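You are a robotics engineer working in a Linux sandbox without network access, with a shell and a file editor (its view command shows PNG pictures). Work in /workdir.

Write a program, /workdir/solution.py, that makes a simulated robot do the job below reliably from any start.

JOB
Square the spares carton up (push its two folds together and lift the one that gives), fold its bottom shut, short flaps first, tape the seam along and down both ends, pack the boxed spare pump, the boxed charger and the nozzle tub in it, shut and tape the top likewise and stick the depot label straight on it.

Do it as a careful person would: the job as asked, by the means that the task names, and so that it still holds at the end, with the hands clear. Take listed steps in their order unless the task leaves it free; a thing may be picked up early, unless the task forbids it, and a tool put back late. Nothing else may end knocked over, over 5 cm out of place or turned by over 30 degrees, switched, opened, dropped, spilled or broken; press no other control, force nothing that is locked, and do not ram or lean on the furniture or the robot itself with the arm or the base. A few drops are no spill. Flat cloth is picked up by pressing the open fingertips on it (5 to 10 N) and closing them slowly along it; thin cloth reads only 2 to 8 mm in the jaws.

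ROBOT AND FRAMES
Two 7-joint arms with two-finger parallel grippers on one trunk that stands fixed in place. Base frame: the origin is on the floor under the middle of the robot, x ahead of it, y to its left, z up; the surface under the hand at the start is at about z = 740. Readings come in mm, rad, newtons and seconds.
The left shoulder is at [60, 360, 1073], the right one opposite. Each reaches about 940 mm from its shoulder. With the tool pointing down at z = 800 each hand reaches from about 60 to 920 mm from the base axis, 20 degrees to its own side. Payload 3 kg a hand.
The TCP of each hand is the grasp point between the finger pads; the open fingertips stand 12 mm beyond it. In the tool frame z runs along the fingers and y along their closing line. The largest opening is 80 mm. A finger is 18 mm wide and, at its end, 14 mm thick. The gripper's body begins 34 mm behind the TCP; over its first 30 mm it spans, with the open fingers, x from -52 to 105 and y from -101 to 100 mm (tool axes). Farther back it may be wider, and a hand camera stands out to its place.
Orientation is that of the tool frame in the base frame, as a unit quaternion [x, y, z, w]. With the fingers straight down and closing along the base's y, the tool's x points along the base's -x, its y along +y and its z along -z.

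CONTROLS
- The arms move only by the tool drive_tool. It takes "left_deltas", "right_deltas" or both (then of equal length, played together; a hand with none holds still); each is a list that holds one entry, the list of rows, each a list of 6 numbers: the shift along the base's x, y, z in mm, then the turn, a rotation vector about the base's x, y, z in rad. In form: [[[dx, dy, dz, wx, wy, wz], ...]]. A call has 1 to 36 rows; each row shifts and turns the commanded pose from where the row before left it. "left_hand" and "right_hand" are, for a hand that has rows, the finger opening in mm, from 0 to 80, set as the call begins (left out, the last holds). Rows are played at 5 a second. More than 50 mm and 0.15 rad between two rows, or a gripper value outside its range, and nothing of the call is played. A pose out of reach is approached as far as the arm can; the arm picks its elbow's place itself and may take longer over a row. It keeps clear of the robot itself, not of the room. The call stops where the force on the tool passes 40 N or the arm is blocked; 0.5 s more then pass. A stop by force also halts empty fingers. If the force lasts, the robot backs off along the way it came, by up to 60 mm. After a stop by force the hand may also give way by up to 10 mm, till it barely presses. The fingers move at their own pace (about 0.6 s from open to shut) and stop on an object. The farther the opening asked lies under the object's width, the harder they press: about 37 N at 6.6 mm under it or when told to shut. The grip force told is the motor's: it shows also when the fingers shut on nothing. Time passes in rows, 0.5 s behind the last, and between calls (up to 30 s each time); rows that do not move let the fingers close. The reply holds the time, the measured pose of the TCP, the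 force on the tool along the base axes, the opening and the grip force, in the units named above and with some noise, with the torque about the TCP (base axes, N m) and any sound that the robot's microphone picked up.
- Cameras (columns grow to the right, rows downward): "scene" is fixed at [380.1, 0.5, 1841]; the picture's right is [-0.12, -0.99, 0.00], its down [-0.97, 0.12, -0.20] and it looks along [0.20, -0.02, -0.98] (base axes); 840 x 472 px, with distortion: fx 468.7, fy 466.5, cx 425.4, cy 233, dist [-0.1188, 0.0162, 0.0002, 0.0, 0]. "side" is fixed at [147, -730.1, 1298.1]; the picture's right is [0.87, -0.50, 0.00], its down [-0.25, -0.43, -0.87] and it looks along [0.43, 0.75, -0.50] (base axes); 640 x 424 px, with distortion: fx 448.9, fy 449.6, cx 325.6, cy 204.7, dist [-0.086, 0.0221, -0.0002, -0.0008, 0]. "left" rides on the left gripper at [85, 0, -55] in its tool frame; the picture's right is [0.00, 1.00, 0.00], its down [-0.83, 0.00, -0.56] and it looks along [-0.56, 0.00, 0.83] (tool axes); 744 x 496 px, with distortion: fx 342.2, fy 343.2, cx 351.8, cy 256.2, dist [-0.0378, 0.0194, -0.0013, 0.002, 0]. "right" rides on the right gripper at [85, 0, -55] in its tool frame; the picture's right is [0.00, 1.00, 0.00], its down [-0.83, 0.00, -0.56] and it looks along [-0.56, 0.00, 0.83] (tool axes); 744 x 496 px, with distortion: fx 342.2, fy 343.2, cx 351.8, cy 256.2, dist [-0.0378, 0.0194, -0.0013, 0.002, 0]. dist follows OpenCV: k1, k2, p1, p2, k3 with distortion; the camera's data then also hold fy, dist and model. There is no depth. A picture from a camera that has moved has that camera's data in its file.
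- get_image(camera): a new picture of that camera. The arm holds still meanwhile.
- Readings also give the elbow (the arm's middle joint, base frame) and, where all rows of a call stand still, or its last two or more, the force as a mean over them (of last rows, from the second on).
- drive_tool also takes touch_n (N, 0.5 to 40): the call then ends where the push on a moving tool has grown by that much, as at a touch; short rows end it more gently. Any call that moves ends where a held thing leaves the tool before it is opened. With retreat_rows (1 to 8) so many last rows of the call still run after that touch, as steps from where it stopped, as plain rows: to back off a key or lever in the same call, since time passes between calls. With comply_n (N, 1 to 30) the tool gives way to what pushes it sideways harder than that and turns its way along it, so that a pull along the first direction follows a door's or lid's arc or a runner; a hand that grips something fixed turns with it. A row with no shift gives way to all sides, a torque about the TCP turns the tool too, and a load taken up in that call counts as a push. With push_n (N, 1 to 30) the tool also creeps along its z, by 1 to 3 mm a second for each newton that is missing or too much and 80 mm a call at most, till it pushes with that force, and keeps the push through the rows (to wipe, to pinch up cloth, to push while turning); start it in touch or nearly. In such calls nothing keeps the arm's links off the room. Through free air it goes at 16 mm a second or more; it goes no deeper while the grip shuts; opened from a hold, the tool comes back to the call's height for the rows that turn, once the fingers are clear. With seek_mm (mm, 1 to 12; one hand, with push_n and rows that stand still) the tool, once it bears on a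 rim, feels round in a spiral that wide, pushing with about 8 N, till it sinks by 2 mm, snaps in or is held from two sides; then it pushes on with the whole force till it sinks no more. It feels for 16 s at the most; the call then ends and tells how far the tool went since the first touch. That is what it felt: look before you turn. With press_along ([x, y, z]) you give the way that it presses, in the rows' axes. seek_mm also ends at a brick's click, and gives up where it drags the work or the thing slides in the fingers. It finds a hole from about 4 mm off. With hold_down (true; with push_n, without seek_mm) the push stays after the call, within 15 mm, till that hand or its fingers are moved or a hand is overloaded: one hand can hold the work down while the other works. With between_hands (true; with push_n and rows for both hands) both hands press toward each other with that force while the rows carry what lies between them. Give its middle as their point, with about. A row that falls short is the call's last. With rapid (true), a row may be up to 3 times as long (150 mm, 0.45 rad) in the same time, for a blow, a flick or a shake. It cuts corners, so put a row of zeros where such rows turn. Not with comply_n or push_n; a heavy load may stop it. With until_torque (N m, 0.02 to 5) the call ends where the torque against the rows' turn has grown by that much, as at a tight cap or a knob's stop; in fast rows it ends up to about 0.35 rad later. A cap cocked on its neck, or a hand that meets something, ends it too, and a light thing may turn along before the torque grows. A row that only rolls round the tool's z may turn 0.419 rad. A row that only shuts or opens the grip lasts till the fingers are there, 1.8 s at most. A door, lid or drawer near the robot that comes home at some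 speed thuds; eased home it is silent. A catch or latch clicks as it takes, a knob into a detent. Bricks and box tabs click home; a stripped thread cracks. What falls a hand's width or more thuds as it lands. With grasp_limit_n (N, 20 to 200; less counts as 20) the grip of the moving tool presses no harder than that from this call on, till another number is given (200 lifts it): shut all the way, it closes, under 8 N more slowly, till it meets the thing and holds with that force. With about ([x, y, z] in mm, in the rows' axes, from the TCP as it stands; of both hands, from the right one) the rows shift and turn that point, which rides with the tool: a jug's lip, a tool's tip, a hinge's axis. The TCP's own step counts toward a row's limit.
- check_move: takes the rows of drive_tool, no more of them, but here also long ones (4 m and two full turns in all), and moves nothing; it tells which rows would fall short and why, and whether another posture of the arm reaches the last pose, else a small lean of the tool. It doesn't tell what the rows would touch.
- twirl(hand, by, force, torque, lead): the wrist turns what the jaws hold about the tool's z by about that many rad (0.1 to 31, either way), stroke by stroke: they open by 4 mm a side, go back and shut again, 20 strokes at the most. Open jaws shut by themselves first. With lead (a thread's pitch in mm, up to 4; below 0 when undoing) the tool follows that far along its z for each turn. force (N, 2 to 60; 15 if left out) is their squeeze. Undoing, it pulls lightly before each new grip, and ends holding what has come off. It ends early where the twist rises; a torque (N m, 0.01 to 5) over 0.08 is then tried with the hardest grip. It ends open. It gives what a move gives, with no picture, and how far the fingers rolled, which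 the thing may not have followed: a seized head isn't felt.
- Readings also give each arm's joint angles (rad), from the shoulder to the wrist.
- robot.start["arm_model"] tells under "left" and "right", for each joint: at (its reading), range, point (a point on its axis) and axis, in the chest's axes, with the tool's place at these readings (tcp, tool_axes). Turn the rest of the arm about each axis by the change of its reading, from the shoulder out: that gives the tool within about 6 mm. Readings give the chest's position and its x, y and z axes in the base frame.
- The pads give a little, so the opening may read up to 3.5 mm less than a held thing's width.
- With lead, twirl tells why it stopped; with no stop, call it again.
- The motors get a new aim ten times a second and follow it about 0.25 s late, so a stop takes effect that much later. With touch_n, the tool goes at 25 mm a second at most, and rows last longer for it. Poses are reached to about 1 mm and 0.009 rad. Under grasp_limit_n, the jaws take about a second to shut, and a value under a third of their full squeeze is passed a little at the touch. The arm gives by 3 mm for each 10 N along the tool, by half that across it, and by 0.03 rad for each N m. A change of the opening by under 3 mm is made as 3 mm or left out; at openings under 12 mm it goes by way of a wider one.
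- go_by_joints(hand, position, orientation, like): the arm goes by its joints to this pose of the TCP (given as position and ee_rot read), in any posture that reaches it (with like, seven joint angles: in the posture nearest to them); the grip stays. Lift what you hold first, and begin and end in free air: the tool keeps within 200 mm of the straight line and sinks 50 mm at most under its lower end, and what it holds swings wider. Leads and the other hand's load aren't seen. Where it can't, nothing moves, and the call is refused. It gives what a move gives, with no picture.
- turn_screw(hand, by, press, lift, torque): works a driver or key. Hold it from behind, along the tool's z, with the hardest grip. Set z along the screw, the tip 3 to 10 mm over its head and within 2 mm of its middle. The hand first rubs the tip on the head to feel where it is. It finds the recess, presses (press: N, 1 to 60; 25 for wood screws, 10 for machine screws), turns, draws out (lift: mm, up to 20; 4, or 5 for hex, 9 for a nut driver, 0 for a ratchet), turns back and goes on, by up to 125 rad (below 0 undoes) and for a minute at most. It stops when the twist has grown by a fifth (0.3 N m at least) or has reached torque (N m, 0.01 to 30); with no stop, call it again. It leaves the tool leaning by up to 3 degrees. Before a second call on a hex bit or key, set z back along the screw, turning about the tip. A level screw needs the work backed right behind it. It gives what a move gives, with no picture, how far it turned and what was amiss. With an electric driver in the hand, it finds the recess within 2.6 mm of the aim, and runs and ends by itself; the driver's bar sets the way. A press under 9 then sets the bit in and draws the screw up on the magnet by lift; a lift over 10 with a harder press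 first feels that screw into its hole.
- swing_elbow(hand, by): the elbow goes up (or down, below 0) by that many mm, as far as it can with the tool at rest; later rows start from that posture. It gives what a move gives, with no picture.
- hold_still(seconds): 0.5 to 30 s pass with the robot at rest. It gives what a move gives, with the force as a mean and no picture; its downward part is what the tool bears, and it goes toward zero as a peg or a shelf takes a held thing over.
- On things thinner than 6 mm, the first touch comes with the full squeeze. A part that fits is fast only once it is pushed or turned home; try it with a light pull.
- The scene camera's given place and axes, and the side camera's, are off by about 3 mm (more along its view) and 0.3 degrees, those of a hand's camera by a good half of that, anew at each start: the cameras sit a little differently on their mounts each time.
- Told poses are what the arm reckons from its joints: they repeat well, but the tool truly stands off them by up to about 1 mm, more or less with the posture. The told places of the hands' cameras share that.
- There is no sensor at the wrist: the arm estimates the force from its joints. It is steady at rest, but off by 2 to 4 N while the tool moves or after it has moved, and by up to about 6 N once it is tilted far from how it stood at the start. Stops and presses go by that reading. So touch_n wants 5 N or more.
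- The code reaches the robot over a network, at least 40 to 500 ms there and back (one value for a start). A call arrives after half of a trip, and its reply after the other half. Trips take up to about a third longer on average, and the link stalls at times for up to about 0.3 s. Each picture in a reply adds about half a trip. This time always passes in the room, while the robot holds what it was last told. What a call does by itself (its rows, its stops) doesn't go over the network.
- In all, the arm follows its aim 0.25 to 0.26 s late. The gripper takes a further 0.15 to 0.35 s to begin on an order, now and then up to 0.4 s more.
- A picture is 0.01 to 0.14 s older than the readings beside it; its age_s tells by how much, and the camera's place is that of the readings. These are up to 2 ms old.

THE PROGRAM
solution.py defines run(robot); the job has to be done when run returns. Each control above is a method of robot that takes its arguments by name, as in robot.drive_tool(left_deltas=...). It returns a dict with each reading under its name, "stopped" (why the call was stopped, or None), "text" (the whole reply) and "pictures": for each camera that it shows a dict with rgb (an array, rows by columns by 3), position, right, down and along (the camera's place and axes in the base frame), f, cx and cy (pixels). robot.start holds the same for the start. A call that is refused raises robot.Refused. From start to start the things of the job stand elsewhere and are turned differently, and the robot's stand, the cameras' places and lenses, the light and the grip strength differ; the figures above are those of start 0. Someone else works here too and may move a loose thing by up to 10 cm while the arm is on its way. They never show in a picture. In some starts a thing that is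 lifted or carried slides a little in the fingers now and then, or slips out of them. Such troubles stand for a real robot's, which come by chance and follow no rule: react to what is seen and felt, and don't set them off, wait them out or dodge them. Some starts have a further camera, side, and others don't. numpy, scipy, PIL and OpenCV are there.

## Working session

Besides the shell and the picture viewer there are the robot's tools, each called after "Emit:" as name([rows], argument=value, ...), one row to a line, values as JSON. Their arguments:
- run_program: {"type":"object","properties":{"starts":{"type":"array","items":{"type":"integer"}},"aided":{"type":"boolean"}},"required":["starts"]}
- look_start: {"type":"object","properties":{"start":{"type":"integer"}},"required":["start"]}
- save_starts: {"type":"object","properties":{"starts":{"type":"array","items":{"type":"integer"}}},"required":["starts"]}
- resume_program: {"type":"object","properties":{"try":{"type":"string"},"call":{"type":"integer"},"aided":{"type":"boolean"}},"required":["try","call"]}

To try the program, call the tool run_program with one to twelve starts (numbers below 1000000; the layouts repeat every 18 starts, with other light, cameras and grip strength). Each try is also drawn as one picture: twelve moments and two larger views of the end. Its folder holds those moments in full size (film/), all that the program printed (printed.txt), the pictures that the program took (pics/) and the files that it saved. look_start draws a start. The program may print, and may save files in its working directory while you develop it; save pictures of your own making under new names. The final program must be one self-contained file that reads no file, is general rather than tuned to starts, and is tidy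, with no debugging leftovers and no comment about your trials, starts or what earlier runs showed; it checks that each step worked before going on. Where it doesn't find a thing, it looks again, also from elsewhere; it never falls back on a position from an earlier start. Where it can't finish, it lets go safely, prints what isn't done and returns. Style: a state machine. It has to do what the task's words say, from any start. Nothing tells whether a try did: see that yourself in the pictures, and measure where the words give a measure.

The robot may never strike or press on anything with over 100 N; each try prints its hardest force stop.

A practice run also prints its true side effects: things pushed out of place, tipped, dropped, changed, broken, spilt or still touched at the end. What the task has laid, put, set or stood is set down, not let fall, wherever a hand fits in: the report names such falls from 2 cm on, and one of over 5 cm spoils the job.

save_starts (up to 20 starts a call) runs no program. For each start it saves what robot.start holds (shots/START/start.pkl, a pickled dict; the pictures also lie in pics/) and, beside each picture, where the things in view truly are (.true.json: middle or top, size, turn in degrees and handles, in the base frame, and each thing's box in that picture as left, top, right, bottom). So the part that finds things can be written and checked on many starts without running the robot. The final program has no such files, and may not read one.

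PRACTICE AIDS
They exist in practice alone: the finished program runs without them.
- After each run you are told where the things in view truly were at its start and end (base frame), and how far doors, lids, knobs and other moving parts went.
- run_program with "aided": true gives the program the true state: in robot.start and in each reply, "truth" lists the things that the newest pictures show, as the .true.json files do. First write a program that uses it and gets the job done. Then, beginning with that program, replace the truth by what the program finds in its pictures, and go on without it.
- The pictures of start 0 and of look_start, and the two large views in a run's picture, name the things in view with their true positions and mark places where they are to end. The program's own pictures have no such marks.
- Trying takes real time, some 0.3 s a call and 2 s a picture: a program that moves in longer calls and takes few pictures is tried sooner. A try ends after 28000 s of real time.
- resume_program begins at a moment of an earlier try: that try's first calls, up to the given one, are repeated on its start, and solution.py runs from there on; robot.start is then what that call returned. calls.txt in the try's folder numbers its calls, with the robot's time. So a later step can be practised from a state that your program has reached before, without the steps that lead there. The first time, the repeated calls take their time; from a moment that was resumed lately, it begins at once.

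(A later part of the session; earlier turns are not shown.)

```bash
cd /workdir && cat src/p5_job.py | head -620
```

```text
# ---------------------------------------------------------------- the job

class State(Enum):
    SURVEY = auto()
    ARRANGE = auto()
    FETCH_TUB = auto()
    SQUARE_UP = auto()
    STAND_UP = auto()
    PLACE = auto()
    FOLD = auto()
    TAKE_GUN = auto()
    TAPE = auto()
    RETURN_GUN = auto()
    RESTORE_GUN = auto()
    CHECK_TAPE = auto()
    TURN_OVER = auto()
    PACK = auto()
    REPACK = auto()
    TAKE_LABEL = auto()
    STICK_LABEL = auto()
    PRESS_LABEL = auto()
    RECOVER = auto()
    GIVE_UP = auto()
    DONE = auto()


STEPS = (("square the carton up", State.SQUARE_UP), ("fold the bottom", State.FOLD),
         ("tape the bottom", State.TAKE_GUN), ("turn the carton over", State.TURN_OVER),
         *((f"pack the {name}", State.PACK) for name in ITEMS),
         ("fold the top", State.FOLD), ("tape the top", State.TAKE_GUN),
         ("stick the label on", State.TAKE_LABEL))
ATTEMPTS = 5
OPEN_FLAPS, TENTED_FLAPS, SHUT_FLAPS = (0, 0, 0), (87, 48, 48), (90, 90, 90)
STOWAGE = {"pump": (1, 10, 24), "charger": (-1, 8, 22), "tub": (0, 0, 0)}  # end, lean, offset
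LABEL_OFFSET = 43
VIEWPOINTS = ((585, -120, 510), (620, -30, 430), (510, -200, 480), (640, -90, 370))


def first(findings):
    return next(filter(None, findings), None)


def sag(a):
    """Pressed on an end wall, the gun turns in the fingers and its roller sinks by this much."""
    return max(128 - abs(a), 0)


class Job:
    """Each state is the method of its name: it acts, checks, and returns the next state."""

    def __init__(self, robot):
        self.arms = Arms(robot)
        self.things = {}
        self.edge = None
        self.carton = None
        self.shear = 2.0
        self.rim = None
        self.flaps = OPEN_FLAPS
        self.gun_home = None
        self.taken = None
        self.to_do = list(STEPS)
        self.setbacks = Counter()

    def finish(self):
        """Tick off the step at hand."""
        del self.to_do[0]
        self.setbacks.clear()

    def after_trouble(self, state, trouble):
        print(f"Trouble in {state.name}: {trouble}")
        self.setbacks[state] += 1
        return State.RECOVER if self.setbacks[state] < ATTEMPTS else State.GIVE_UP

    # ---- looking

    def look(self):
        return [self.arms.look(hand) for hand in self.arms.free()]

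    def overviews(self):
        """Pairs of views of the whole table, each from another place."""
        for x, y, height in VIEWPOINTS:
            for hand in self.arms.free():
                self.arms.travel(hand, survey_pose(x, y - 250 * SIDE[hand], height), POSTURE_DOWN)
            yield self.look()

    def search(self, name):
        for views in self.overviews():
            spot = find_thing(name, views, self.things[name], 350)
            if spot:
                self.things[name] = spot
                return spot
        raise Trouble(f"the {name} is nowhere to be seen")

    def approach(self, name, plan, hover):
        """Hover over a thing until it is seen to lie where the planned grasp expects it."""
        for _ in range(4):
            expected = self.things[name]
            grasp = plan(expected)
            self.check_room(grasp.hand, grasp.pose)
            hover(grasp)
            spot = find_thing(name, [self.arms.look(grasp.hand)], expected, 110)
            if spot is None:
                self.raise_hand(grasp.hand)
                self.search(name)
                continue
            twist = wrap(spot.yaw - expected.yaw, 360 if name == "gun" else 180)
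            self.things[name] = spot = replace(spot, yaw=expected.yaw + twist)
            if spot.distance(expected) < 10 and abs(twist) < 6 and spot.roll == expected.roll:
                return replace(grasp, pose=carried(grasp.pose, expected, spot))
            self.raise_hand(grasp.hand)
        raise Trouble(f"the {name} is not seen well enough to be taken")

    def check_room(self, hand, pose):
        if self.rim and standing_block(self.carton, self.rim + 40).gap(arm_balls(hand, pose, 76)) < 0:
            raise Trouble("the carton stands in the way")

    def sight_lying(self):
        self.arms.move(*fold_poses(self.carton, 20, 150 + 170 * sin(self.shear)),
                       left_hand=80, right_hand=80)
        found = fit_lying(self.look(), self.carton, self.shear)
        if found is None:
            self.raise_hands()
            found = first(find_lying(views, self.carton) for views in self.overviews())
            if found:
                self.carton, self.shear = found
            raise Trouble("the carton does not lie where it did")
        self.carton, self.shear = found

    def watch_pose(self, hand):
        return end_pose(hand, self.carton, 250, self.rim + 150 + 50 * cos(self.flaps[1]))

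    def sight_standing(self):
        """Measure the standing carton from both ends; gives the views."""
        for _ in range(3):
            for hand in self.arms.free():
                self.arms.travel(hand, self.watch_pose(hand), POSTURE_AT_END[hand])
            self.arms.open_free()
            views, expected = self.look(), self.carton
            found = fit_standing(views, expected, self.rim, self.flaps)
            if found and found[0].distance(expected) < 25:
                self.carton, self.flaps = found
                return views
            found = found or first(fit_standing(views, expected, self.rim, self.flaps)
                                   for views in self.overviews())
            if found is None:
                break
            self.carton, self.flaps = found
        raise Trouble("the standing carton is not in sight")

    def check_unmoved(self, hand):
        found = fit_standing([self.arms.look(hand)], self.carton, self.rim, self.flaps)
        if found is None or norm(self.carton.to_own(found[0].at()) / (24, 12, 1)) > 1:
            raise Trouble("the carton has moved")

    def raise_hand(self, hand, over_rim=160):
        place, axes = self.arms.aim[hand]
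        rise = max(TABLE + (self.rim or 100) + over_rim - place[2], 0)
        self.arms.move_one(hand, (place + UP * rise, axes))

    def raise_hands(self):
        for hand in HANDS:
            self.raise_hand(hand)

    def park(self, hand):
        self.arms.travel(hand, survey_pose(440, -450 * SIDE[hand]), POSTURE_DOWN)

    def park_free(self):
        """Park the empty hands; one that finds no way goes after the other."""
        for hand in self.arms.free():
            with suppress(Stopped):
                self.park(hand)
        for hand in self.arms.free():
            self.park(hand)

    # ---- after a trouble

    def holds(self, name):
        return name in self.arms.held.values()

    def clear_hands(self):
        """Let go of all but the gun and the label, and take the hands off the carton and up."""
        arms, spot = self.arms, self.carton or Spot(600, -100, -90)
        for hand in HANDS:
            with suppress(Trouble):
                if arms.width(hand) > 15 and arms.held.get(hand) != "gun":
                    arms.grip(hand, min(arms.width(hand) + 20, 80))
        with suppress(Trouble):
            arms.move(*[shifted(pose, spot.u * 30 * np.sign(spot.to_own(pose[0])[0])
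                                * (pose[1][2, 2] > -0.6)) for pose in map(arms.pose, HANDS)], step=8)
        for hand in HANDS:
            with suppress(Trouble):
                if arms.held.get(hand) != "gun":
                    self.raise_hand(hand)
                    if norm(arms.pose("left")[0] - arms.pose("right")[0]) < 400:
                        arms.move_one(hand, shifted(arms.aim[hand], LEFTWARD * -120 * SIDE[hand]))

    def recover(self):
        """Get clear, see where the carton and a lost thing are, and take the job up again."""
        self.clear_hands()
        if self.holds("gun"):
            return State.RETURN_GUN
        self.park_free()
        self.arms.open_free()
        if self.rim is None:
            return State.ARRANGE if "board" in self.things else State.SURVEY
        if self.taken == "gun":
            self.search("gun")
        self.sight_standing()
        if self.holds("label"):
            return State.STICK_LABEL
        if self.taken == "label":
            return State.PRESS_LABEL
        return State.REPACK if self.taken in ITEMS else State.PLACE

    def give_up(self):
        self.clear_hands()
        if self.holds("gun"):
            with suppress(Trouble):
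                self.return_gun()
        with suppress(Trouble):
            self.park_free()
        print("Not done: " + ", ".join(words for words, _ in self.to_do))
        return State.DONE

    # ---- making room

    def survey(self):
        wanted = {"label": Spot(720, 130), "pump": Spot(600, 170), "charger": Spot(600, 200),
                  "gun": Spot(650, -520), "tub": Spot(750, -180)}
        for views in self.overviews():
            self.edge = self.edge or find_table_edge(views)
            if self.carton is None:
                self.carton, self.shear = find_lying(views, Spot(620, -150)) or (None, 2.0)
            for name in wanted.keys() - self.things.keys():
                spot = find_thing(name, views, wanted[name], 300)
                if spot:
                    self.things[name] = spot
            if self.edge and self.carton and len(self.things) == len(wanted):
                self.things["board"] = Spot(max(self.edge + 465, self.things["tub"].x + 45), -200)
                return State.ARRANGE
        raise Trouble("not all things of the job are in sight")

    def arrange(self):
        """Slide the flat carton square to the robot, to where both folds are free."""
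        def press(spot, height):
            return top_pose("left", spot, -20, height), top_pose("right", spot, 255, height + 1)

        self.sight_lying()
        if self.shear > 8:
            return State.SQUARE_UP
        path = plan_flat(self.things, self.edge, self.carton)
        self.arms.move_both([press(self.carton, 120), press(self.carton, 25)])
        self.arms.move(*press(self.carton, 4), step=5)
        self.arms.move_both([press(spot, 4) for spot in path], step=10, swing=0.03)
        self.carton = path[-1]
        self.arms.move(*press(self.carton, 120))
        self.sight_lying()
        if self.carton.distance(path[-1]) > 15 or abs(self.carton.yaw - path[-1].yaw) > 5:
            raise Trouble("the flat carton did not follow the fingers")
        return State.FETCH_TUB

    def fetch_tub(self):
        """Draw the tub nearer if it stands too far off to be lifted into the carton."""
        arms = self.arms
        early = self.rim is None
        carton = plan_standing(self.things, self.edge, LOW_RIM) if early else self.carton
        others = blocks_of(self.things, ["tub"])
        later = others + [standing_block(carton, LOW_RIM + FLAP)]
        now = others + [flat_block(self.carton)] if early else later
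        if plan_grasp("tub", self.things["tub"], later).gap < 15:
            def over(pose):
                return shifted(pose, UP * 50 - pose[1][:, 2] * 70)

            def hover(grasp):
                self.park(HANDS[grasp.hand == "left"])
                high = shifted(grasp.pose, unit(SHOULDER[grasp.hand] - grasp.pose[0]) * 200 + UP * 170)
                arms.travel(grasp.hand, high, POSTURE_FLIPPED)
                arms.move_one(grasp.hand, over(grasp.pose), 72)

            self.raise_hands()
            grasp = self.approach("tub", lambda spot: plan_far_grasp(spot, now), hover)
            hand, tub = grasp.hand, self.things["tub"]
            goal = plan_tub_spot(tub, later, now)
            if goal is None:
                raise Trouble("there is no room to stand the tub")
            arms.move_one(hand, grasp.pose, step=12)
            arms.take(hand, "tub", limit=20)
            end = shifted(grasp.pose, goal.at() - tub.at())
            arms.move_one(hand, [shifted(grasp.pose, UP * 3), shifted(end, UP * 3), end], step=12)
            self.things["tub"] = goal
            arms.grip(hand, 72)
            arms.move_one(hand, over(end), step=20)
            self.things["tub"] = find_tub([arms.look(hand)], goal, 200) or goal
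            arms.move_one(hand, shifted(over(end), UP * 130 - AHEAD * 80))
            self.park(hand)
        return State.SQUARE_UP if early else State.PACK

    # ---- squaring up

    def square_up(self):
        arranged = self.carton
        self.sight_lying()
        if self.carton.distance(arranged) > 25:
            raise Trouble("the carton has moved")
        if self.shear < 8:
            self.push_folds()
            self.sight_lying()
            if self.shear < 6:
                raise Trouble("no fold gave")
        if self.shear < 48:
            self.lift_fold()
            self.sight_lying()
        if self.shear < 48:
            raise Trouble("the carton fell flat again")
        return State.STAND_UP

    def push_folds(self):
        """Push the two folds together and raise the one that gives, until it stays ajar."""
        arms, spot = self.arms, self.carton

        def raised(shear):
            return (backstop_pose(spot, shear),
                    top_pose("right", spot, 116 + 170 * cos(shear) + 3 * sin(shear),
                             170 * sin(shear) - 3, lean=-12, corner=-9))

        arms.move_both([fold_poses(spot, 9, 120), fold_poses(spot, 9, 20)],
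                       left_hand=40, right_hand=40)
        arms.move_both([fold_poses(spot, 9, 2), fold_poses(spot, -12, 2),
                        fold_poses(spot, -12, 2, lift=10)], step=4)
        arms.move_both([raised(shear) for shear in (15, 25, 35, 45, 55, 62)], step=10)
        arms.move_both([raised(shear) for shear in (55, 45, 35, 25, 12)], step=15)
        arms.move(right=shifted(raised(12)[1], spot.u * 15))
        self.shear = 12.0

    def lift_fold(self):
        """Swing the open fold up past square, so that the carton springs back less."""
        arms, spot, start = self.arms, self.carton, self.shear
        arms.move(backstop_pose(spot, start, 3, 60), straddle_pose(spot, start, 15, 70),
                  left_hand=40, right_hand=80)
        arms.move(backstop_pose(spot, start, 3), straddle_pose(spot, start, 15, 6), step=15)
        arms.move_both([(backstop_pose(spot, shear), straddle_pose(
            spot, shear, *(vec(-5, 6) * np.interp(shear, (60, 80), (1, 0)))))
            for shear in np.linspace(start, 90, 10)], step=9)
        arms.move(right=straddle_pose(spot, 90, 0, -7), step=4)
        arms.move(left=[top_pose("left", spot, a, height)
                        for a, height in ((-185, 60), (-220, 120), (-350, 280))])
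        arms.move(right=[straddle_pose(spot, shear, 0, -6) for shear in range(95, 126, 5)], step=10)
        arms.move(right=[straddle_pose(spot, shear, 0, -4 if shear > 75 else 5)
                         for shear in range(120, 54, -5)], step=15)
        arms.move(right=[straddle_pose(spot, 55, 40, 30), straddle_pose(spot, 55, 50, 110)], step=15)
        self.shear = 58.0

    def stand_up(self):
        """Squeeze the carton square between the hands and stand it on its top flaps."""
        arms, spot = self.arms, self.carton
        goal = plan_standing(self.things, self.edge, TALL_RIM)
        for hand, pose in zip(HANDS, sheared_clamp(spot, self.shear, 80, 170)):
            arms.travel(hand, pose, (*POSTURE_AT_END[hand][:6], -0.2))
        arms.move_both([sheared_clamp(spot, self.shear, 35, 60), sheared_clamp(spot, self.shear, 20)],
                       left_hand=44, right_hand=44)
        arms.move_both([sheared_clamp(spot, shear, 1) for shear in np.linspace(self.shear, 90, 6)],
                       step=8)
        arms.move(*sheared_clamp(spot, 90, -6), step=3)
        self.check_squeeze()
        start, end = spot.moved(0, -4), goal.moved(0, 45.5)
        with arms.carrying():
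            arms.move(*sheared_clamp(spot, 90, -6, 72), step=15)
            arms.move_both([clamp_poses(start.toward(end, k), 208, 90 * k - 45, HALF_LENGTH - 6, 14)
                            for k in np.linspace(0, 1, 25)])
            arms.move(*stood_clamp(goal, -6, 14), step=12)
            arms.move(*stood_clamp(goal, -6), step=3)
        self.carton, self.rim = goal, TALL_RIM
        self.finish()
        arms.move(*stood_clamp(goal, 10), step=3)
        arms.move_both([stood_clamp(goal, 18, 40), stood_clamp(goal.moved(0, -50), 90, 200)])
        self.sight_standing()
        return State.PLACE

    def check_squeeze(self):
        squeeze = (self.arms.force("right") - self.arms.force("left")) @ self.carton.u / 2
        if squeeze < 4:
            raise Trouble("the carton is not felt between the hands")

    def place(self):
        """Shift the standing carton between the hands if the next work needs it elsewhere."""
        arms, spot, height = self.arms, self.carton, self.rim - 26
        goal = plan_standing(self.things, self.edge, self.rim, spot)
        if goal != spot:
            arms.move_both([turning_clamp(spot, height + up, 0, gap)
                            for up, gap in ((170, 80), (40, 18), (0, 12))],
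                           step=25, left_hand=64, right_hand=64)
            arms.move(*turning_clamp(spot, height, 0, -7.5), step=4)
            self.check_squeeze()
            arms.move_both([turning_clamp(spot.toward(goal, k), height + 7, 0, -7.5)
                            for k in np.linspace(0, 1, 9)], step=8)
            self.carton = goal
            arms.move_both([turning_clamp(goal, height, 0, gap) for gap in (-7.5, 8)], step=3)
            arms.move_both([turning_clamp(goal, height + up, 0, gap)
                            for up, gap in ((40, 18), (170, 80))], step=20)
            self.sight_standing()
        return State.RESTORE_GUN if self.taken == "gun" else self.to_do[0][1]

    # ---- folding

    def fold(self):
        """Fold the short flaps in and the long ones over them; they spring up to a low tent."""
        arms, spot, hinge = self.arms, self.carton, self.rim - 3

        def at_end(hand, out, height, b=0):
            return end_pose(hand, spot, out, hinge + height, b)

        def on_short(angle):
            return [at_end(hand, 122 - 32 * sin(angle) + 2 * cos(angle),
                           32 * cos(angle) + 2 * sin(angle)) for hand in HANDS]

        def across_short(a, b, height):
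            return pose_with(spot.at(a, b, hinge + height),
                             frame(-UP * cos(20) - spot.v * sin(20), -spot.v), (-9, 0, 12))

        def long_edge(angle):
            return 87 - FLAP * sin(angle), 1 + FLAP * cos(angle) + 2 * sin(angle) + sin(2 * angle)

        def on_near(angle, lift=0):
            b, height = long_edge(angle)
            return at_end("left", 102, height + lift, -b - 4)

        def on_far(angle, lift=0):
            b, height = long_edge(angle)
            return pose_with(spot.at(30, b, hinge + height + lift), frame(-UP, -spot.v), (0, 0, 12))

        all_open = bool(max(self.flaps[1:]) < 25)
        if all_open:
            arms.move(*[at_end(hand, 150, 32) for hand in HANDS], left_hand=60, right_hand=60)
            arms.move_both([on_short(angle) for angle in range(0, 106, 15)], step=5)
            arms.move(right=[at_end("right", 110, 35), at_end("right", 170, 120),
                             across_short(30, 5, 130)], right_hand=80)
            arms.move(right=across_short(20, 5, 60), step=15)
            arms.move(right=[across_short(8, 7, 35), across_short(0, 18, 2)], step=8)
        off_short = [at_end("left", 110, 15), at_end("left", 150, 40)] * all_open
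        arms.move(left=off_short + [at_end("left", 150, 105, -90), on_near(0, 14)],
                  left_hand=0, step=20)
        arms.move(left=[on_near(angle) for angle in range(0, 91, 9)], step=7)
        arms.move(right=[across_short(0, 15, 20)] * all_open
                  + [across_short(30, 10, 115), on_far(0, 18)], step=20)
        arms.move(right=[on_far(angle) for angle in range(0, 46, 9)], step=7)
        arms.move(left=[on_near(70), on_near(50), on_near(40, 25), at_end("left", 200, 150)], step=15)
        arms.move(right=[on_far(angle) for angle in (54, 63, 72, 80, 83, 86, 88, 90)], step=7)
        arms.move(right=[on_far(70), on_far(50), on_far(40, 25), on_far(40, 120)], step=15)
        self.flaps = TENTED_FLAPS
        self.sight_standing()
        if min(self.flaps[1:]) < 30:
            raise Trouble("a long flap is still open")
        self.finish()
        return State.PLACE

    # ---- taping

    def take_gun(self):
        arms = self.arms

        def hover(grasp):
            arms.travel("right", shifted(grasp.pose, UP * 300), POSTURE_OVER_GUN)
            arms.move(right=shifted(grasp.pose, UP * 120), right_hand=80)

        pose = self.approach("gun", lambda spot: Grasp("right", gun_grasp(spot)), hover).pose
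        self.gun_home = self.things["gun"]
        self.check_room("right", shifted(pose, LEFTWARD * 50))
        arms.move(right=shifted(pose, UP * 50), right_hand=50)
        arms.move(right=pose, step=12)
        arms.take("right", "gun")
        self.taken = "gun"
        arms.move(right=shifted(pose, UP * 20), step=5)
        arms.move(right=gun_route(self.gun_home, self.carton), step=20)
        return State.TAPE

    def roller(self, a, height, slant):
        return taping_pose(self.carton, a, self.rim + 3 + height, slant)

    def check_gun(self):
        if gun_slide(self.arms.look("right"), self.arms.pose("right")) > 14:
            raise Trouble("the gun has slid in the fingers")

    def tape(self):
        """Lay one strip: up the right end, along the seam and down the left end."""
        arms, spot, top = self.arms, self.carton, self.rim + 3
        tail = 56 if self.rim == TALL_RIM else 46
        self.check_gun()
        self.check_unmoved("left")
        holding = [top_pose("left", spot, a, top + height, 11, corner=9)
                   for a, height in ((-450, 250), (-250, 140), (-110, 110), (-95, 60), (-95, -8))]
        arms.travel("left", shifted(holding[1], UP * 30), (*POSTURE_DOWN[:6], -0.8))
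        try:
            arms.move(left=holding[2:4], left_hand=80)
            arms.move(left=[shifted(holding[4], UP * up) for up in (24, 17, 12, 8, 4, 0)], step=12)
            self.begin_strip(tail)
        finally:
            arms.move(left=holding[3::-1], step=25)
        arms.move(right=[self.roller(a, 7, slant) for a, slant in (
            (0, 160), (-60, 146), (-108, 130), (-112, 115))], step=10, swing=0.05)
        arms.call("swing_elbow", hand="right", by=400)
        with arms.carrying():
            arms.move(left=self.crossing()[1:5], step=25)
        try:
            arms.move(left=self.crossing()[5], step=5)
            self.end_strip(tail)
        finally:
            with suppress(Trouble):
                arms.move(right=self.roller(-195, -tail, 125), step=10)
            self.uncross()
        return State.RETURN_GUN

    def crossing(self):
        """The left hand's way over the gun, to hold the flaps down behind it."""
        return [crossed_pose(self.carton, a, b, self.rim + height, lean) for a, b, height, lean in (
            (-520, 0, 253, 8), (-400, 45, 253, 8), (-150, 60, 243, 8), (0, 20, 163, 8),
            (0, 0, 23, -8), (0, 0, -8, -8))]

    def uncross(self):
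        if self.arms.distance("left", self.crossing()[0]) > 50:
            self.arms.move(left=self.crossing()[4::-1], step=25)

    def begin_strip(self, tail):
        """Press the tape's end on the right wall and roll it up over the edge."""
        arms, roller = self.arms, self.roller
        arms.move(right=[roller(190, 20 - tail, 185), roller(160, -tail, 212)], step=20, swing=0.06)
        self.check_gun()
        arms.move(right=roller(142, -tail, 212), step=10)
        wall = self.press_roller(lambda a: roller(a, sag(a) - tail, 212), 142, -1)
        arms.move(right=roller(wall, -22, 212), step=4)
        arms.move(right=roller(wall, -6, 195), step=4, swing=0.04)
        arms.move(right=[roller(wall - 2, 2, 190), roller(wall - 8, 7, 185), roller(105, 7, 174)],
                  step=3, swing=0.04)
        arms.move(right=[roller(90, 7, 167), roller(65, 7, 167)], step=6, swing=0.04)

    def end_strip(self, tail):
        """Roll the tape down the left wall and tip the blade into it until it snaps."""
        arms, roller = self.arms, self.roller

        def roll(*path, **options):
            try:
                arms.move(right=list(path), **options)
            except Stopped:
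                if "snap" not in arms.heard:
                    self.uncross()
                    arms.move(right=path[-1], **options)

        self.flaps, arms.heard = SHUT_FLAPS, ""
        roll(roller(-128, 8, 115), roller(-142, 8, 115), roller(-144, -16, 118), step=5)
        wall = self.press_roller(lambda a: roller(a, -16, 118), -144, 1)
        roll(roller(wall, sag(wall) - tail - 2, 118), step=3)
        for slant in range(136, 149, 4):
            if "snap" not in arms.heard:
                roll(roller(wall - 2, sag(wall) - tail - 2, slant), swing=0.05)

    def press_roller(self, pose_at, a, way):
        """Advance the roller along the carton until it presses on the wall; gives where."""
        arms = self.arms
        arms.pause()
        rest, width = arms.force("right"), arms.width("right")
        for _ in range(18):
            a += 2.5 * way
            arms.move(right=[pose_at(a)] * 3)
            push = (rest - arms.force("right")) @ self.carton.u * way
            if push + 2.5 * (arms.width("right") - width) > 9:
                return a
        raise Trouble("the roller does not meet the carton")

    def return_gun(self):
        """Bring the gun back over the carton and lay it where it lay."""
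        arms, pose = self.arms, gun_grasp(self.gun_home)
        if not self.holds("gun"):
            raise Dropped("the gun is no longer in the hand")
        route = gun_route(self.gun_home, self.carton) + [
            self.roller(*stage) for stage in ((210, 50, 185), (110, 60, 178), (0, 70, 171),
                                              (-100, 80, 160), (-195, 40, 130))]
        nearest = np.argmin([arms.distance("right", stage) for stage in route])
        arms.move(right=route[nearest::-1] + [shifted(pose, UP * 30)], step=25)
        with suppress(Stopped):
            arms.move(right=pose, step=6)
        arms.grip("right", 50)
        arms.move(right=shifted(pose, UP * 300), right_hand=80)
        spot = find_thing("gun", [arms.look("right")], self.gun_home, 110)
        if spot is None or spot.roll or spot.distance(self.gun_home) > 30:
            raise Trouble("the gun has not come to lie in its place")
        self.taken = None
        return State.CHECK_TAPE

    def check_tape(self):
        views = self.sight_standing()
        if min(self.flaps[1:]) < 70 or tape_cover(views, self.carton, self.rim).min() < 0.3:
            raise Trouble("no strip runs along the seam and down both ends yet")
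        self.finish()
        return State.PLACE

    # ---- a fallen gun

    def restore_gun(self):
        """Bring the fallen gun back to its place, the right side up."""
        arms, home = self.arms, self.gun_home
        blocks = blocks_of(self.things, ["gun"]) + [standing_block(self.carton, self.rim + 40)]

        def goal_for(spot):
            twist = np.clip(wrap(home.yaw - spot.yaw), -100, 100)
            return replace(home, yaw=spot.yaw + twist, roll=spot.roll)

        for _ in range(6):
            grasp = self.approach("gun", lambda spot: plan_gun_shift(spot, goal_for(spot), blocks),
                                  lambda grasp: self.hover(grasp, 170))
            spot = self.things["gun"]
            if spot.roll % 180:
                self.topple_gun(downward(grasp.yaw))
                continue
            self.shift_gun(grasp.pose, goal_for(spot))
            if abs(wrap(self.things["gun"].yaw - home.yaw)) < 1:
                if spot.roll == 0:
                    self.things["gun"], self.taken = home, None
                    return State.CHECK_TAPE
                self.flip_gun()
        raise Trouble("the gun does not come to lie in its place")
```

```bash
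cd /workdir && sed -n 620,880p src/p5_job.py
```

```text
    def topple_gun(self, axes):
        """Push the gun that stands on its edge over onto its side plate."""
        spot = self.things["gun"]
        way = np.sign(spot.roll)
        self.arms.move(right=[(spot.at(35, way * b, height), axes) for b, height in (
            (-58, 170), (-58, 100), (25, 100), (0, 200))], right_hand=0, step=10)
        self.things["gun"] = spot.moved(0, way * 70)

    def shift_gun(self, pose, goal):
        arms, spot = self.arms, self.things["gun"]
        lift = 60 if self.carton.to_own(spot.at())[0] > HALF_LENGTH else self.rim + 110
        way = [carried(pose, spot, end) for end in (spot, replace(goal, yaw=spot.yaw), goal)]
        arms.move(right=[shifted(pose, UP * 50), pose], right_hand=60, step=15)
        with self.handling_gun():
            arms.move(right=[shifted(stage, UP * lift) for stage in way] + way[-1:], step=12)
        self.things["gun"] = goal
        arms.move(right=shifted(way[-1], UP * 250))

    def flip_gun(self):
        """Hang the gun up by its handle's end, twist it round and lay it down again."""
        arms, spot = self.arms, self.things["gun"]
        goal = Spot(self.edge + 135, spot.y, spot.yaw)
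        rise = [(spot.at(150 * k * k - 135, 15.5, 26 + 294 * sin(90 * k)),
                 downward(spot.yaw + 180, 50 - 50 * k)) for k in np.linspace(0, 1, 7)]
        twist = [(rise[-1][0], downward(spot.yaw + yaw)) for yaw in (120, 60, 0)]
        descent = [(goal.at(205 - 340 * sin(angle), -15.5, 28 + 282 * cos(angle)),
                    downward(spot.yaw, np.interp(angle, (40, 90), (-52, -25))))
                   for angle in range(10, 91, 10)]
        over = shifted(rise[0], UP * 60)
        arms.travel("right", shifted(over, UP * 170 + AHEAD * 60), POSTURE_FLIPPED)
        arms.move(right=[over, rise[0]], right_hand=70, step=15)
        with self.handling_gun():
            arms.move(right=rise + twist + descent, step=15)
        self.things["gun"] = goal
        arms.move(right=shifted(descent[-1], UP * 250))

    @contextmanager
    def handling_gun(self):
        """Hold the fallen gun for this block only; after a trouble it is laid back first."""
        self.arms.take("right", "gun")
        try:
            with self.arms.carrying():
                yield
        finally:
            self.arms.grip("right", 60)

    # ---- packing

    def turn_over(self):
        """Take the carton between the hands, turn it upright and set it down."""
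        arms, spot = self.arms, self.carton
        goal = plan_standing(self.things, self.edge, LOW_RIM)
        arms.move_both([turning_clamp(spot, 270, roll, 70) for roll in range(0, -181, -15)],
                       swing=0.1, left_hand=64, right_hand=64)
        arms.move_both([turning_clamp(spot, height, -180, gap) for height, gap in ((180, 18), (111, 12))],
                       step=25)
        arms.move(*turning_clamp(spot, 111, -180, -7.5), step=4)
        self.check_squeeze()
        with arms.carrying():
            arms.move(*turning_clamp(spot, 185, -180, -7.5), step=15)
            arms.move_both([turning_clamp(spot.toward(goal, k), 185, 180 * k - 180, -7.5)
                            for k in np.linspace(0, 1, 49)])
            arms.move(*turning_clamp(goal, 91, 0, -7.5), step=12)
        with suppress(Stopped):
            arms.move(*turning_clamp(goal, 77, 0, -7.5), step=3)
        self.carton, self.rim, self.flaps = goal, LOW_RIM, OPEN_FLAPS
        self.finish()
        arms.move(*turning_clamp(goal, 77, 0, 8), step=3)
        arms.move_both([turning_clamp(goal, 110, 0, 18), turning_clamp(goal, 250, 0, 90)], step=20)
        self.sight_standing()
        return State.PLACE

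    def hover(self, grasp, height):
        """Bring the open hand over a thing, with the other one out of its way."""
        self.park(HANDS[grasp.hand == "left"])
        self.arms.travel(grasp.hand, shifted(grasp.pose, UP * (height + 100)),
                         (*POSTURE_DOWN[:6], -np.radians(grasp.yaw) * SIDE[grasp.hand]))
        self.arms.move_one(grasp.hand, shifted(grasp.pose, UP * height), 76)

    def inside(self, a, height, lean=0):
        return inside_pose(self.carton, a, height, lean)

    def pack(self):
        """Lift the next item over the open flaps and stow it."""
        arms, name = self.arms, first(item for item in ITEMS if item in self.things)
        blocks = blocks_of(self.things, [name]) + [standing_block(self.carton, LOW_RIM + FLAP)]
        if name == "tub" and plan_grasp(name, self.things[name], blocks).gap < 4:
            return State.FETCH_TUB
        for _ in range(3):
            grasp = self.approach(name, lambda spot: plan_grasp(name, spot, blocks),
                                  lambda grasp: self.hover(grasp, 110))
            if leeway(blocks, grasp.hand, grasp.pose, 76) > 2:
                break
            self.push_free(name, grasp, blocks)
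        else:
            raise Trouble(f"there is no room to take the {name}")
        hand = grasp.hand
        arms.move_one(hand, shifted(grasp.pose, UP * 30), step=15)
        arms.move_one(hand, grasp.pose, step=5, touch_n=12)
        arms.take(hand, name, limit=20)
        self.taken = name
        start, end = Spot(*grasp.pose[0][:2], grasp.yaw), self.carton.moved(0, 17, 90)
        carry = [start.toward(end, k) for k in np.linspace(0, 1, 7)[1:]]
        with arms.carrying():
            arms.move_one(hand, (start.at(height=OVER_FLAPS), grasp.pose[1]), step=20)
            arms.move_one(hand, [(spot.at(height=OVER_FLAPS), downward(spot.yaw, 8)) for spot in carry])
            self.check_unmoved(hand)
            self.set_down(hand, name)
        return self.stow(hand, name)

    def push_free(self, name, grasp, blocks):
        start, end, goal = plan_push(name, self.things[name], grasp, blocks, self.edge)
        self.raise_hand(grasp.hand)
        if start.gap < 0:
            raise Trouble(f"there is no room to push the {name} free")
        self.hover(start, 110)
        self.arms.grip(grasp.hand, 0)
        self.arms.move_one(grasp.hand, [start.pose, end.pose], step=10)
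        self.things[name] = goal
        self.arms.move_one(grasp.hand, shifted(end.pose, unit(start.pose[0] - end.pose[0]) * 10))
        self.raise_hand(grasp.hand)

    def set_down(self, hand, name):
        side, tip, offset = STOWAGE[name]
        _, width, height = BOXES[name]
        floor = height - 1.5 + width / 2 * sin(tip)
        self.arms.move_one(hand, self.inside(0, floor + 25), step=15)
        self.arms.move_one(hand, self.inside(side * offset, floor + 12, side * tip), step=6, swing=0.05)
        self.arms.move_one(hand, self.inside(side * offset, floor + 1, side * tip), step=3)

    def stow(self, hand, name):
        """Let go of an item in the carton and push it to its end, to leave room for the next."""
        arms, inside = self.arms, self.inside
        side, tip, offset = STOWAGE[name]
        _, width, height = BOXES[name]
        arms.grip(hand, width + 14)
        arms.move_one(hand, inside(side * (offset - 6), height + 32, side * tip), step=8)
        if side:
            arms.move_one(hand, inside(-24 * side, height + 32, -10 * side), 0, step=8, swing=0.05)
            arms.move_one(hand, [inside(-24 * side, height, -10 * side),
                                 inside(10 * side, height - 4)], step=5, swing=0.04)
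            for opening in (30, 55, 78):
                arms.move_one(hand, arms.aim[hand], opening)
        arms.move_one(hand, [inside(0, 80), inside(0, OVER_FLAPS)], 76, step=18)
        if find_inside(arms.look(hand), name, self.carton) is None:
            raise Trouble(f"the {name} is not seen in the carton")
        return self.packed(name)

    def packed(self, name):
        del self.things[name]
        self.taken = None
        self.finish()
        self.sight_standing()
        return State.PLACE

    def repack(self):
        """Look for a lost item in the carton first; if it is there, stow it properly."""
        arms, inside, name = self.arms, self.inside, self.taken

        def hover():
            self.park("left")
            arms.travel("right", inside(0, OVER_FLAPS + 30), POSTURE_DOWN)

        hover()
        spot = find_inside(arms.look("right"), name, self.carton) or self.search(name)
        a, b, _ = self.carton.to_own(spot.at())
        if abs(a) > HALF_LENGTH or abs(b) > HALF_WIDTH:
            self.taken = None
            self.sight_standing()
            return State.PLACE
        if abs(a) > 48:
            return self.packed(name)
        hover()
        height, a = BOXES[name][2], np.clip(a, -24, 24)
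        lean = np.interp(a, (-24, -14, 14, 24), (-10, 0, 0, 10))
        arms.move(right=[inside(0, height + 45), inside(a, height + 25, lean)], right_hand=80, step=15)
        arms.move(right=inside(a, height + abs(lean) / 2, lean), step=4)
        arms.take("right", name, limit=20)
        self.set_down("right", name)
        return self.stow("right", name)

    # ---- labelling

    def take_label(self):
        """Pinch the end of the label that stands out of the feeder and peel it off."""
        arms = self.arms

        def hover(_):
            spot = self.things["label"]
            poses = [(spot.at(-10 - 2.5 * k, 0, 170), downward(spot.yaw, 10 - k)) for k in range(0, 31, 5)]
            pose = first(pose for pose in poses if spare_reach("left", pose) > 20) or poses[-1]
            arms.travel("left", shifted(pose, UP * 100 - AHEAD * 60), POSTURE_DOWN)
            arms.move(left=pose, left_hand=80)

        self.approach("label", lambda spot: Grasp("left", label_pinch(spot)), hover)
        spot = self.things["label"]
        arms.move(left=[label_pinch(spot, 50, 140), label_pinch(spot, 36, 40)], left_hand=50)
        arms.move(left=[label_pinch(spot, 36), label_pinch(spot)], step=8)
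        arms.grip("left", 14)
        arms.grip("left", 0)
        arms.move(left=label_pinch(spot, 15, 60), step=5)
        arms.move(left=label_pinch(spot, 15, 190), step=15)
        arms.held["left"] = "label"
        return State.STICK_LABEL

    def dabbing(self, a, height):
        return top_pose("right", self.carton, a, self.rim + 3 + height, 25, LABEL_OFFSET, corner=9)

    def stick_label(self):
        """Lay the label on the far flap, free end first, and hold it down while letting go."""
        arms, spot, top = self.arms, self.carton, self.rim + 3

        def laying(a, height, dip):
            return pinch_pose(spot, a, top + height, dip, LABEL_OFFSET)

        self.check_unmoved("right")
        arms.move(left=[laying(-7, 170, 40), laying(-7, 110, 40)], step=25)
        if not label_hangs(arms.look("right"), spot.moved(-7, LABEL_OFFSET), top + 110):
            arms.held.clear()
            raise Dropped("the label does not hang from the fingers")
        arms.travel("right", self.dabbing(220, 200), POSTURE_DABBING)
        self.taken = "label"
        arms.move(left=[laying(63 - 111 * cos(slope), 111 * sin(slope), 40) for slope in (51, 40, 30)]
                  + [laying(-41, 35, 45), laying(-44, 28, 48)], step=5, swing=0.04)
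        arms.move(right=[self.dabbing(120, 120), self.dabbing(42, 20)], right_hand=30)
        arms.move(right=self.dabbing(42, -5), step=4)
        arms.grip("left", 10)
        arms.move(left=[laying(-54, 29, 50), laying(-80, 35, 52)], step=4)
        arms.move(left=laying(-250, 150, 52))
        return State.PRESS_LABEL

    def press_label(self):
        """Dab the label down from end to end and see that it sits straight."""
        arms, dabbing = self.arms, self.dabbing
        if arms.distance("right", dabbing(42, 0)) > 50:
            arms.travel("right", dabbing(120, 150), POSTURE_DABBING)
        arms.move(right=[dabbing(a, height) for a in (42, 20, 0, -25, -48)
                         for height in (10, -5, -5, 10)], right_hand=30, step=6)
        arms.move(right=dabbing(120, 150))
        label = find_stuck_label(self.sight_standing(), self.carton, self.rim + 3)
        if label is None or abs(wrap(label.yaw - self.carton.yaw, 180)) > 8:
            raise Trouble("the label is not seen straight on the carton")
        self.finish()
        return State.DONE


def run(robot):
    job, state = Job(robot), State.SURVEY
    while state is not State.DONE:
        try:
            state = getattr(job, state.name.lower())()
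        except Trouble as trouble:
            state = job.after_trouble(state, trouble)
```

```bash
cd /workdir && cat src/p3_arms.py && ls runs | tail -12 && cat lg.sh ctx.sh
```

```text
# ---------------------------------------------------------------- moving

class Trouble(Exception):
    """A step did not go as it should."""


class Stopped(Trouble):
    """A move was refused, stopped or fell short."""


class Dropped(Trouble):
    """A thing slipped out of the fingers."""


class Arms:
    """Drives the hands to absolute poses and keeps the latest readings."""

    def __init__(self, robot):
        self.robot = robot
        self.reply = robot.start
        self.heard = ""
        self.flaws = {}
        self.held = {}
        self.trail = []
        self.aim = {}
        self.settle(*HANDS)

    def pose(self, hand):
        return (vec(*self.reply[hand + "_position"]),
                Rotation.from_quat(self.reply[hand + "_ee_rot"]).as_matrix())

    def force(self, hand):
        return vec(*self.reply[hand + "_contact_force"])

    def width(self, hand):
        return self.reply[hand + "_gripper_width"]

    def free(self):
        return [hand for hand in HANDS if hand not in self.held]

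    def distance(self, hand, pose):
        """How far a hand is from a pose; a radian counts as 100 mm."""
        return norm(way_between(self.pose(hand), pose) * (1, 1, 1, 100, 100, 100))

    def settle(self, *hands):
        """Take the measured poses for the commanded ones."""
        self.aim.update({hand: self.pose(hand) for hand in hands})

    def call(self, control, **arguments):
        try:
            self.reply = getattr(self.robot, control)(**arguments)
        except self.robot.Refused as refusal:
            raise Stopped(f"{control} was refused: {refusal}") from refusal
        self.heard += "".join(line for line in self.reply["text"].splitlines() if "heard" in line)
        stop = self.reply["stopped"]
        if stop:
            self.settle(*HANDS)
        for hand, name in list(self.held.items()):
            if self.width(hand) < GRIP_WIDTHS[name] / 2 - 1 or "left the tool" in str(stop):
                del self.held[hand]
                raise Dropped(f"the {name} slipped out of the {hand} hand")
        if stop:
            raise Stopped(stop)

    def move(self, left=None, right=None, step=35, swing=0.08, **options):
        """Take the hands together to a pose, or through lists of poses."""
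        paths = {hand: path if isinstance(path, list) else [path]
                 for hand, path in zip(HANDS, (left, right)) if path is not None}
        self.play(paths, step, swing, **options)
        for hand, path in paths.items():
            for _ in range(2):
                if self.lags(hand) and self.distance(hand, path[-1]) < 60:
                    self.settle(hand)
                    self.play({hand: path[-1:] * 4}, 4, 0.03)
            if self.lags(hand):
                self.settle(hand)
                raise Stopped(f"the {hand} hand fell short by {self.distance(hand, path[-1]):.0f} mm")

    def lags(self, hand):
        miss = way_between(self.pose(hand), self.aim[hand])
        return norm(miss[:3]) > 7 + 0.6 * norm(self.force(hand)) or norm(miss[3:]) > 0.17

    def play(self, paths, step, swing, **options):
        rows = {hand: [] for hand in paths}
        for index in range(max(map(len, paths.values()))):
            legs = {hand: way_between(self.aim[hand], path[min(index, len(path) - 1)])
                    for hand, path in paths.items()}
            count = 1 + int(max(max(norm(leg[:3]) / step, norm(leg[3:]) / swing)
                                for leg in legs.values()))
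            for _ in range(count):
                for hand, leg in legs.items():
                    row, (place, axes) = leg / count, self.aim[hand]
                    rows[hand].append(row.tolist())
                    self.aim[hand] = place + row[:3], Rotation.from_rotvec(row[3:]).as_matrix() @ axes
                self.trail.append(dict(self.aim))
        for begin in range(0, max(map(len, rows.values())), 36):
            self.call("drive_tool", **options,
                      **{hand + "_deltas": [rows[hand][begin:begin + 36]] for hand in paths})

    @contextmanager
    def carrying(self):
        """After a trouble in this block, what is still held goes back the way it came."""
        self.trail = [dict(self.aim)]
        try:
            yield
        except Dropped:
            raise
        except Trouble:
            reached = np.argmin([sum(self.distance(hand, aims[hand]) for hand in HANDS)
                                 for aims in self.trail])
            self.move_both([(aims["left"], aims["right"]) for aims in self.trail[reached::-1]],
                           step=45, swing=0.12)
            raise

    def move_both(self, pairs, **options):
        self.move(*map(list, zip(*pairs)), **options)

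    def move_one(self, hand, path, opening=None, **options):
        if opening is not None:
            options[hand + "_hand"] = float(opening)
        self.move(**{hand: path}, **options)

    def grip(self, hand, opening, limit=200):
        """Set the fingers and give the opening that they come to."""
        self.held.pop(hand, None)
        self.move_one(hand, self.aim[hand], opening, grasp_limit_n=limit)
        self.pause()
        return self.width(hand)

    def open_free(self):
        self.move(**{hand: self.aim[hand] for hand in self.free()},
                  **{hand + "_hand": 80 for hand in self.free()})

    def take(self, hand, name, limit=200):
        """Shut the fingers on a thing."""
        if abs(self.grip(hand, 0, limit) / GRIP_WIDTHS[name] - 1) > 0.25:
            raise Trouble(f"the fingers missed the {name}")
        self.held[hand] = name

    def pause(self):
        self.call("hold_still", seconds=0.5)

    def travel(self, hand, pose, posture):
        """Go by the joints, through free air, to a pose in the posture nearest to this one."""
        self.call("go_by_joints", hand=hand, position=pose[0].tolist(), like=list(posture),
                  orientation=Rotation.from_matrix(pose[1]).as_quat().tolist())
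        self.aim[hand] = pose

    def look(self, hand):
        """A view from a hand's camera, with its fingers, its load and the other arm blanked out."""
        picture = self.robot.get_image(camera=hand)["pictures"][hand]
        place, axes = self.pose(hand)
        if hand not in self.flaws:
            self.flaws[hand] = [measure(View(picture), (place, axes), self.width(hand))
                                for measure in (mount_error, colour_cast)]
        shift, cast = self.flaws[hand]
        view = View(picture, axes @ shift, cast)
        for s in (-1, 1):
            tip, knee, root = (cuboid((-x, x), s * (self.width(hand) / 2 + vec(*ys)), (z,))
                               for x, ys, z in ((11, (-1, 16), 13), (11, (-1, 24), -12),
                                                (16, (8, 50), -40)))
            view.hide([place + np.vstack(part) @ axes.T for part in ((tip, knee), (knee, root))])
        if self.held.get(hand) in ITEMS:
            length, width, height = BOXES[self.held[hand]]
            load = cuboid(vec(-1, 1) * (length / 2 + 16), vec(-1, 1) * width / 2, (-14, height))
            view.hide([place + load @ axes.T])
        other = HANDS[hand == "left"]
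        if self.held.get(other) == "gun":
            view.hide([in_hand(self.pose(other), np.vstack([GUN_ROLL, GUN_PLATE]))])
        cube = cuboid(*[(-1, 1)] * 3)
        view.hide([ball[:3] + ball[3] * cube
                   for ball in arm_balls(other, self.pose(other), self.width(other))])
        return view


071_start69
072_start60
073_start60
073_start70
073_start71
073_start72
073_start73
073_start74
073_start76
073_start81
073_start83
073_start84
#!/bin/bash
# lg.sh RUNPREFIX [regex] [fields]: log lines
for d in runs/$1*; do echo "--- $d"; grep -E "${2:-^[^#]}" $d/log.txt | cut -d'|' -f${3:-1,2}; done
#!/bin/bash
# ctx.sh RUN PATTERN BEFORE HAND(L|R|B) [things regex]: compact context of a trouble
python3 - "$@" <<'P'
import sys,re,glob
run,pat,nb,h=sys.argv[1:5]; th=sys.argv[5] if sys.argv[5:] else 'NONE'
L=open(glob.glob('/workdir/runs/'+run+'*')[0]+'/log.txt').read().splitlines()
i=next(k for k,l in enumerate(L) if re.search(pat,l)); nb=int(nb)
for l in (L[max(0,i-nb):i+1] if nb>0 else L[i:i-nb]):
    if l[0]!='#': print(l[:170]); continue
    a,c,q,t=l.split('|'); qs=[x.replace(' ','') for x in re.findall(r'\[.*?\]',q)]
    if h=='L': a=re.sub(r'R\(.*? w[\d.]+','',a); qs=qs[:1]
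    if h=='R': a=re.sub(r'L\(.*? w[\d.]+','',a,count=1); qs=qs[1:]
    print(re.sub(' +',' ',' '.join([a]+qs*('q' in th)+[c]*('C' in th)+re.findall(r'(?:%s)\(.*? t\d+'%th,t))))
P
```

```bash
cd /workdir && ./lg.sh 073 'Trouble|gun_slide' 1 | cut -c1-220
```

```text
--- runs/073_start60
  >80 gun_slide  inf 0.0s
  >156 gun_slide  inf 0.0s
  >232 gun_slide  -1.65 0.0s
  >238 gun_slide  -1.12 0.0s
  >601 gun_slide  0.25 0.0s
  >607 gun_slide  1.05 0.0s
--- runs/073_start70
  >84 gun_slide  -2.73 0.0s
  >90 gun_slide  -0.25 0.0s
  >273 gun_slide  -2.12 0.0s
  >279 gun_slide  0.25 0.0s
--- runs/073_start71
  >118 gun_slide  -3.88 0.0s
  >124 gun_slide  -3.60 0.0s
  >311 gun_slide  -4.50 0.0s
  >317 gun_slide  inf 0.0s
  >390 gun_slide  -4.25 0.0s
  >396 gun_slide  -0.50 0.0s
--- runs/073_start72
  >80 gun_slide  -1.00 0.0s
  >86 gun_slide  -1.12 0.0s
  >270 gun_slide  0.00 0.0s
  >276 gun_slide  1.50 0.0s
--- runs/073_start73
  >134 gun_slide  -2.17 0.0s
  >140 gun_slide  -1.88 0.0s
  >517 gun_slide  -3.62 0.0s
  >523 gun_slide  -3.00 0.0s
--- runs/073_start74
  >80 gun_slide  -4.35 0.0s
  >86 gun_slide  -3.50 0.0s
  >410 gun_slide  -6.00 0.0s
  >416 gun_slide  -4.62 0.0s
--- runs/073_start76
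  >80 gun_slide  -4.50 0.0s
  >86 gun_slide  -4.12 0.0s
  >271 gun_slide  -3.50 0.0s
  >277 gun_slide  -3.50 0.0s
--- runs/073_start81
  >96 gun_slide  -1.75 0.0s
  >102 gun_slide  -0.25 0.0s
  >285 gun_slide  -2.25 0.0s
  >291 gun_slide  -0.80 0.0s
--- runs/073_start83
  >128 gun_slide  -1.12 0.0s
  >134 gun_slide  0.50 0.0s
  >326 gun_slide  0.32 0.0s
  >332 gun_slide  0.75 0.0s
--- runs/073_start84
  >130 gun_slide  -5.90 0.0s
  >136 gun_slide  -4.35 0.0s
  >324 gun_slide  -4.12 0.0s
  >330 gun_slide  -4.25 0.0s
```

```bash
cd /workdir && ls runs/073_start60 runs/073_start60/film | head -50; cat src/tail.py | head -70
```

```text
runs/073_start60:
calls.txt
film
film.png
log.txt
pics
printed.txt
solution.py
states.pkl
views0.pkl
views1.pkl
views2.pkl
views3.pkl
views4.pkl
views5.pkl
views6.pkl

runs/073_start60/film:
00_0s.png
01_44s.png
02_104s.png
03_156s.png
04_233s.png
05_329s.png
06_518s.png
07_727s.png
08_895s.png
09_1050s.png
10_1296s.png
11_1440s.png


# ================= development tail (not part of the final program)
import sys, pickle, base64, time, traceback, builtins
np.set_printoptions(precision=1, suppress=True, linewidth=220)
_log = open("log.txt", "w")
def _p(*a): builtins.print(*a, file=_log, flush=True)
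_D = dict(n=CFG.get("call", 0), T={}, fresh=set(), states=[])
def _I(v): return "(" + ",".join("%d" % round(float(a)) for a in v) + ")"
def _upd(r):
    _D["fresh"] = set()
    for t in r.get("truth", []): _D["T"][t["name"]] = t; _D["fresh"].add(t["name"])
def _truth():
    T, F = _D["T"], _D["fresh"]; o = []
    if "spares carton" in F: t = T["spares carton"]; o.append("C%s y%d t%d" % (_I(t["centre"]), t["yaw"], t["tilt"]))
    o += ["".join(w[0] for w in n.split()[2:]) + "=%d" % t["now"] for n, t in sorted(T.items())
          if "now" in t and n in F and ("left wall" in n or ("flap" in n and abs(t["now"]) > 3))]
    return " ".join(o)
def _where():
    f = sys._getframe(2)
    while f and not isinstance(f.f_locals.get("self"), Job) and f.f_code.co_name != "experiment": f = f.f_back
    return "%s:%d" % (f.f_code.co_name, f.f_lineno - f.f_code.co_firstlineno) if f else "?"
class _Robot:
    def __init__(s, r): s.r = r; s.Refused = r.Refused; s.start = r.start; _upd(r.start)
    def __getattr__(s, name):
        def f(**kw):
            r = getattr(s.r, name)(**kw); _upd(r)
            _D["n"] += 1
            if name == "get_image": _D["pic"] = r["pictures"][kw["camera"]]
            if name in ("get_image", "check_move"): return r
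            o = ["#%d %.0fs %s" % (_D["n"], r["time"], _where())]
            for h in HANDS:
                o.append("%s%s f%s w%.1f" % (h[0].upper(), _I(r[h + "_position"]), _I(r[h + "_contact_force"]), r[h + "_gripper_width"]))
            if "red tape gun" in _D["fresh"] and 15 < r["right_gripper_width"] < 36:
                o.append("g" + _I((vec(*_D["T"]["red tape gun"]["centre"]) - r["right_position"]) @ Rotation.from_quat(r["right_ee_rot"]).as_matrix() @ GUN_GRIP[1].T + GUN_GRIP[0]))
            o += [l for l in r["text"].splitlines() if "heard" in l]
            _p(*o, "|", _truth(), "| q", *[np.round(r[h + "_joint angles"], 2).tolist() for h in HANDS], "|", *[
                "%s%s y%d t%d" % (n.split()[-1], _I(t["centre"]), t["yaw"], t.get("tilt", 0)) for n, t in _D["T"].items() if n in _D["fresh"] and n.split()[-1] in ("gun", "pump", "charger", "tub", "label")])
            if r["stopped"]: _p("!STOP", r["stopped"][:150])
            return r
        return f
_look = Arms.look
def _look2(self, hand):
    v = _look(self, hand); p = dict(_D["pic"]); p["position"] = v.place
    p["rgb"] = cv2.imencode(".jpg", np.ascontiguousarray(p["rgb"], np.uint8), [cv2.IMWRITE_JPEG_QUALITY, 93])[1]; p["clear"] = cv2.imencode(".png", v.clear)[1]
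    p["cast"] = self.flaws[hand][1]; p["pose"] = self.pose(hand); p["width"] = self.width(hand)
    with open("views%d.pkl" % (_D["n"] // 100), "ab") as f: pickle.dump((_D["n"], hand, _where(), p), f)
    return v
Arms.look = _look2
def _show(v):
    if isinstance(v, Spot): return "S(%.1f,%.1f,%.1f%s)" % (v.x, v.y, v.yaw, " roll %d" % v.roll if v.roll else "")
    if isinstance(v, Grasp): return "G(%s %s gap %d yaw %d)" % (v.hand, _I(v.pose[0]), v.gap, v.yaw)
    if isinstance(v, (tuple, list)): return " ".join(_show(a) for a in v[-4:])
    if isinstance(v, float): return "%.2f" % v
    return str(v).replace("\n", "")
def _trace(name):
    g = globals()[name]
    def f(*a, **k):
        t = time.process_time(); r = g(*a, **k)
        key = a[0] if isinstance(a[0], str) else "carton" if name.startswith("fi") and "gun" not in name else ""
        tr = [(_I(v["centre"]), v["yaw"], v.get("tilt")) for n, v in _D["T"].items() if n.split()[-1] == key]
        _p("  >%d" % _D["n"], name, key, _show(r), *tr, "%.1fs" % (time.process_time() - t)); return r
    globals()[name] = f
for _n in CFG["trace"]:
    if _n in globals(): _trace(_n)
def _enc(v):
    if isinstance(v, Spot): return ("__S", v.x, v.y, v.yaw, v.roll)
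    if isinstance(v, State): return ("__E", v.name)
    if isinstance(v, Counter): return Counter({_enc(k): a for k, a in v.items()})
    if isinstance(v, dict): return {k: _enc(a) for k, a in v.items()}
```

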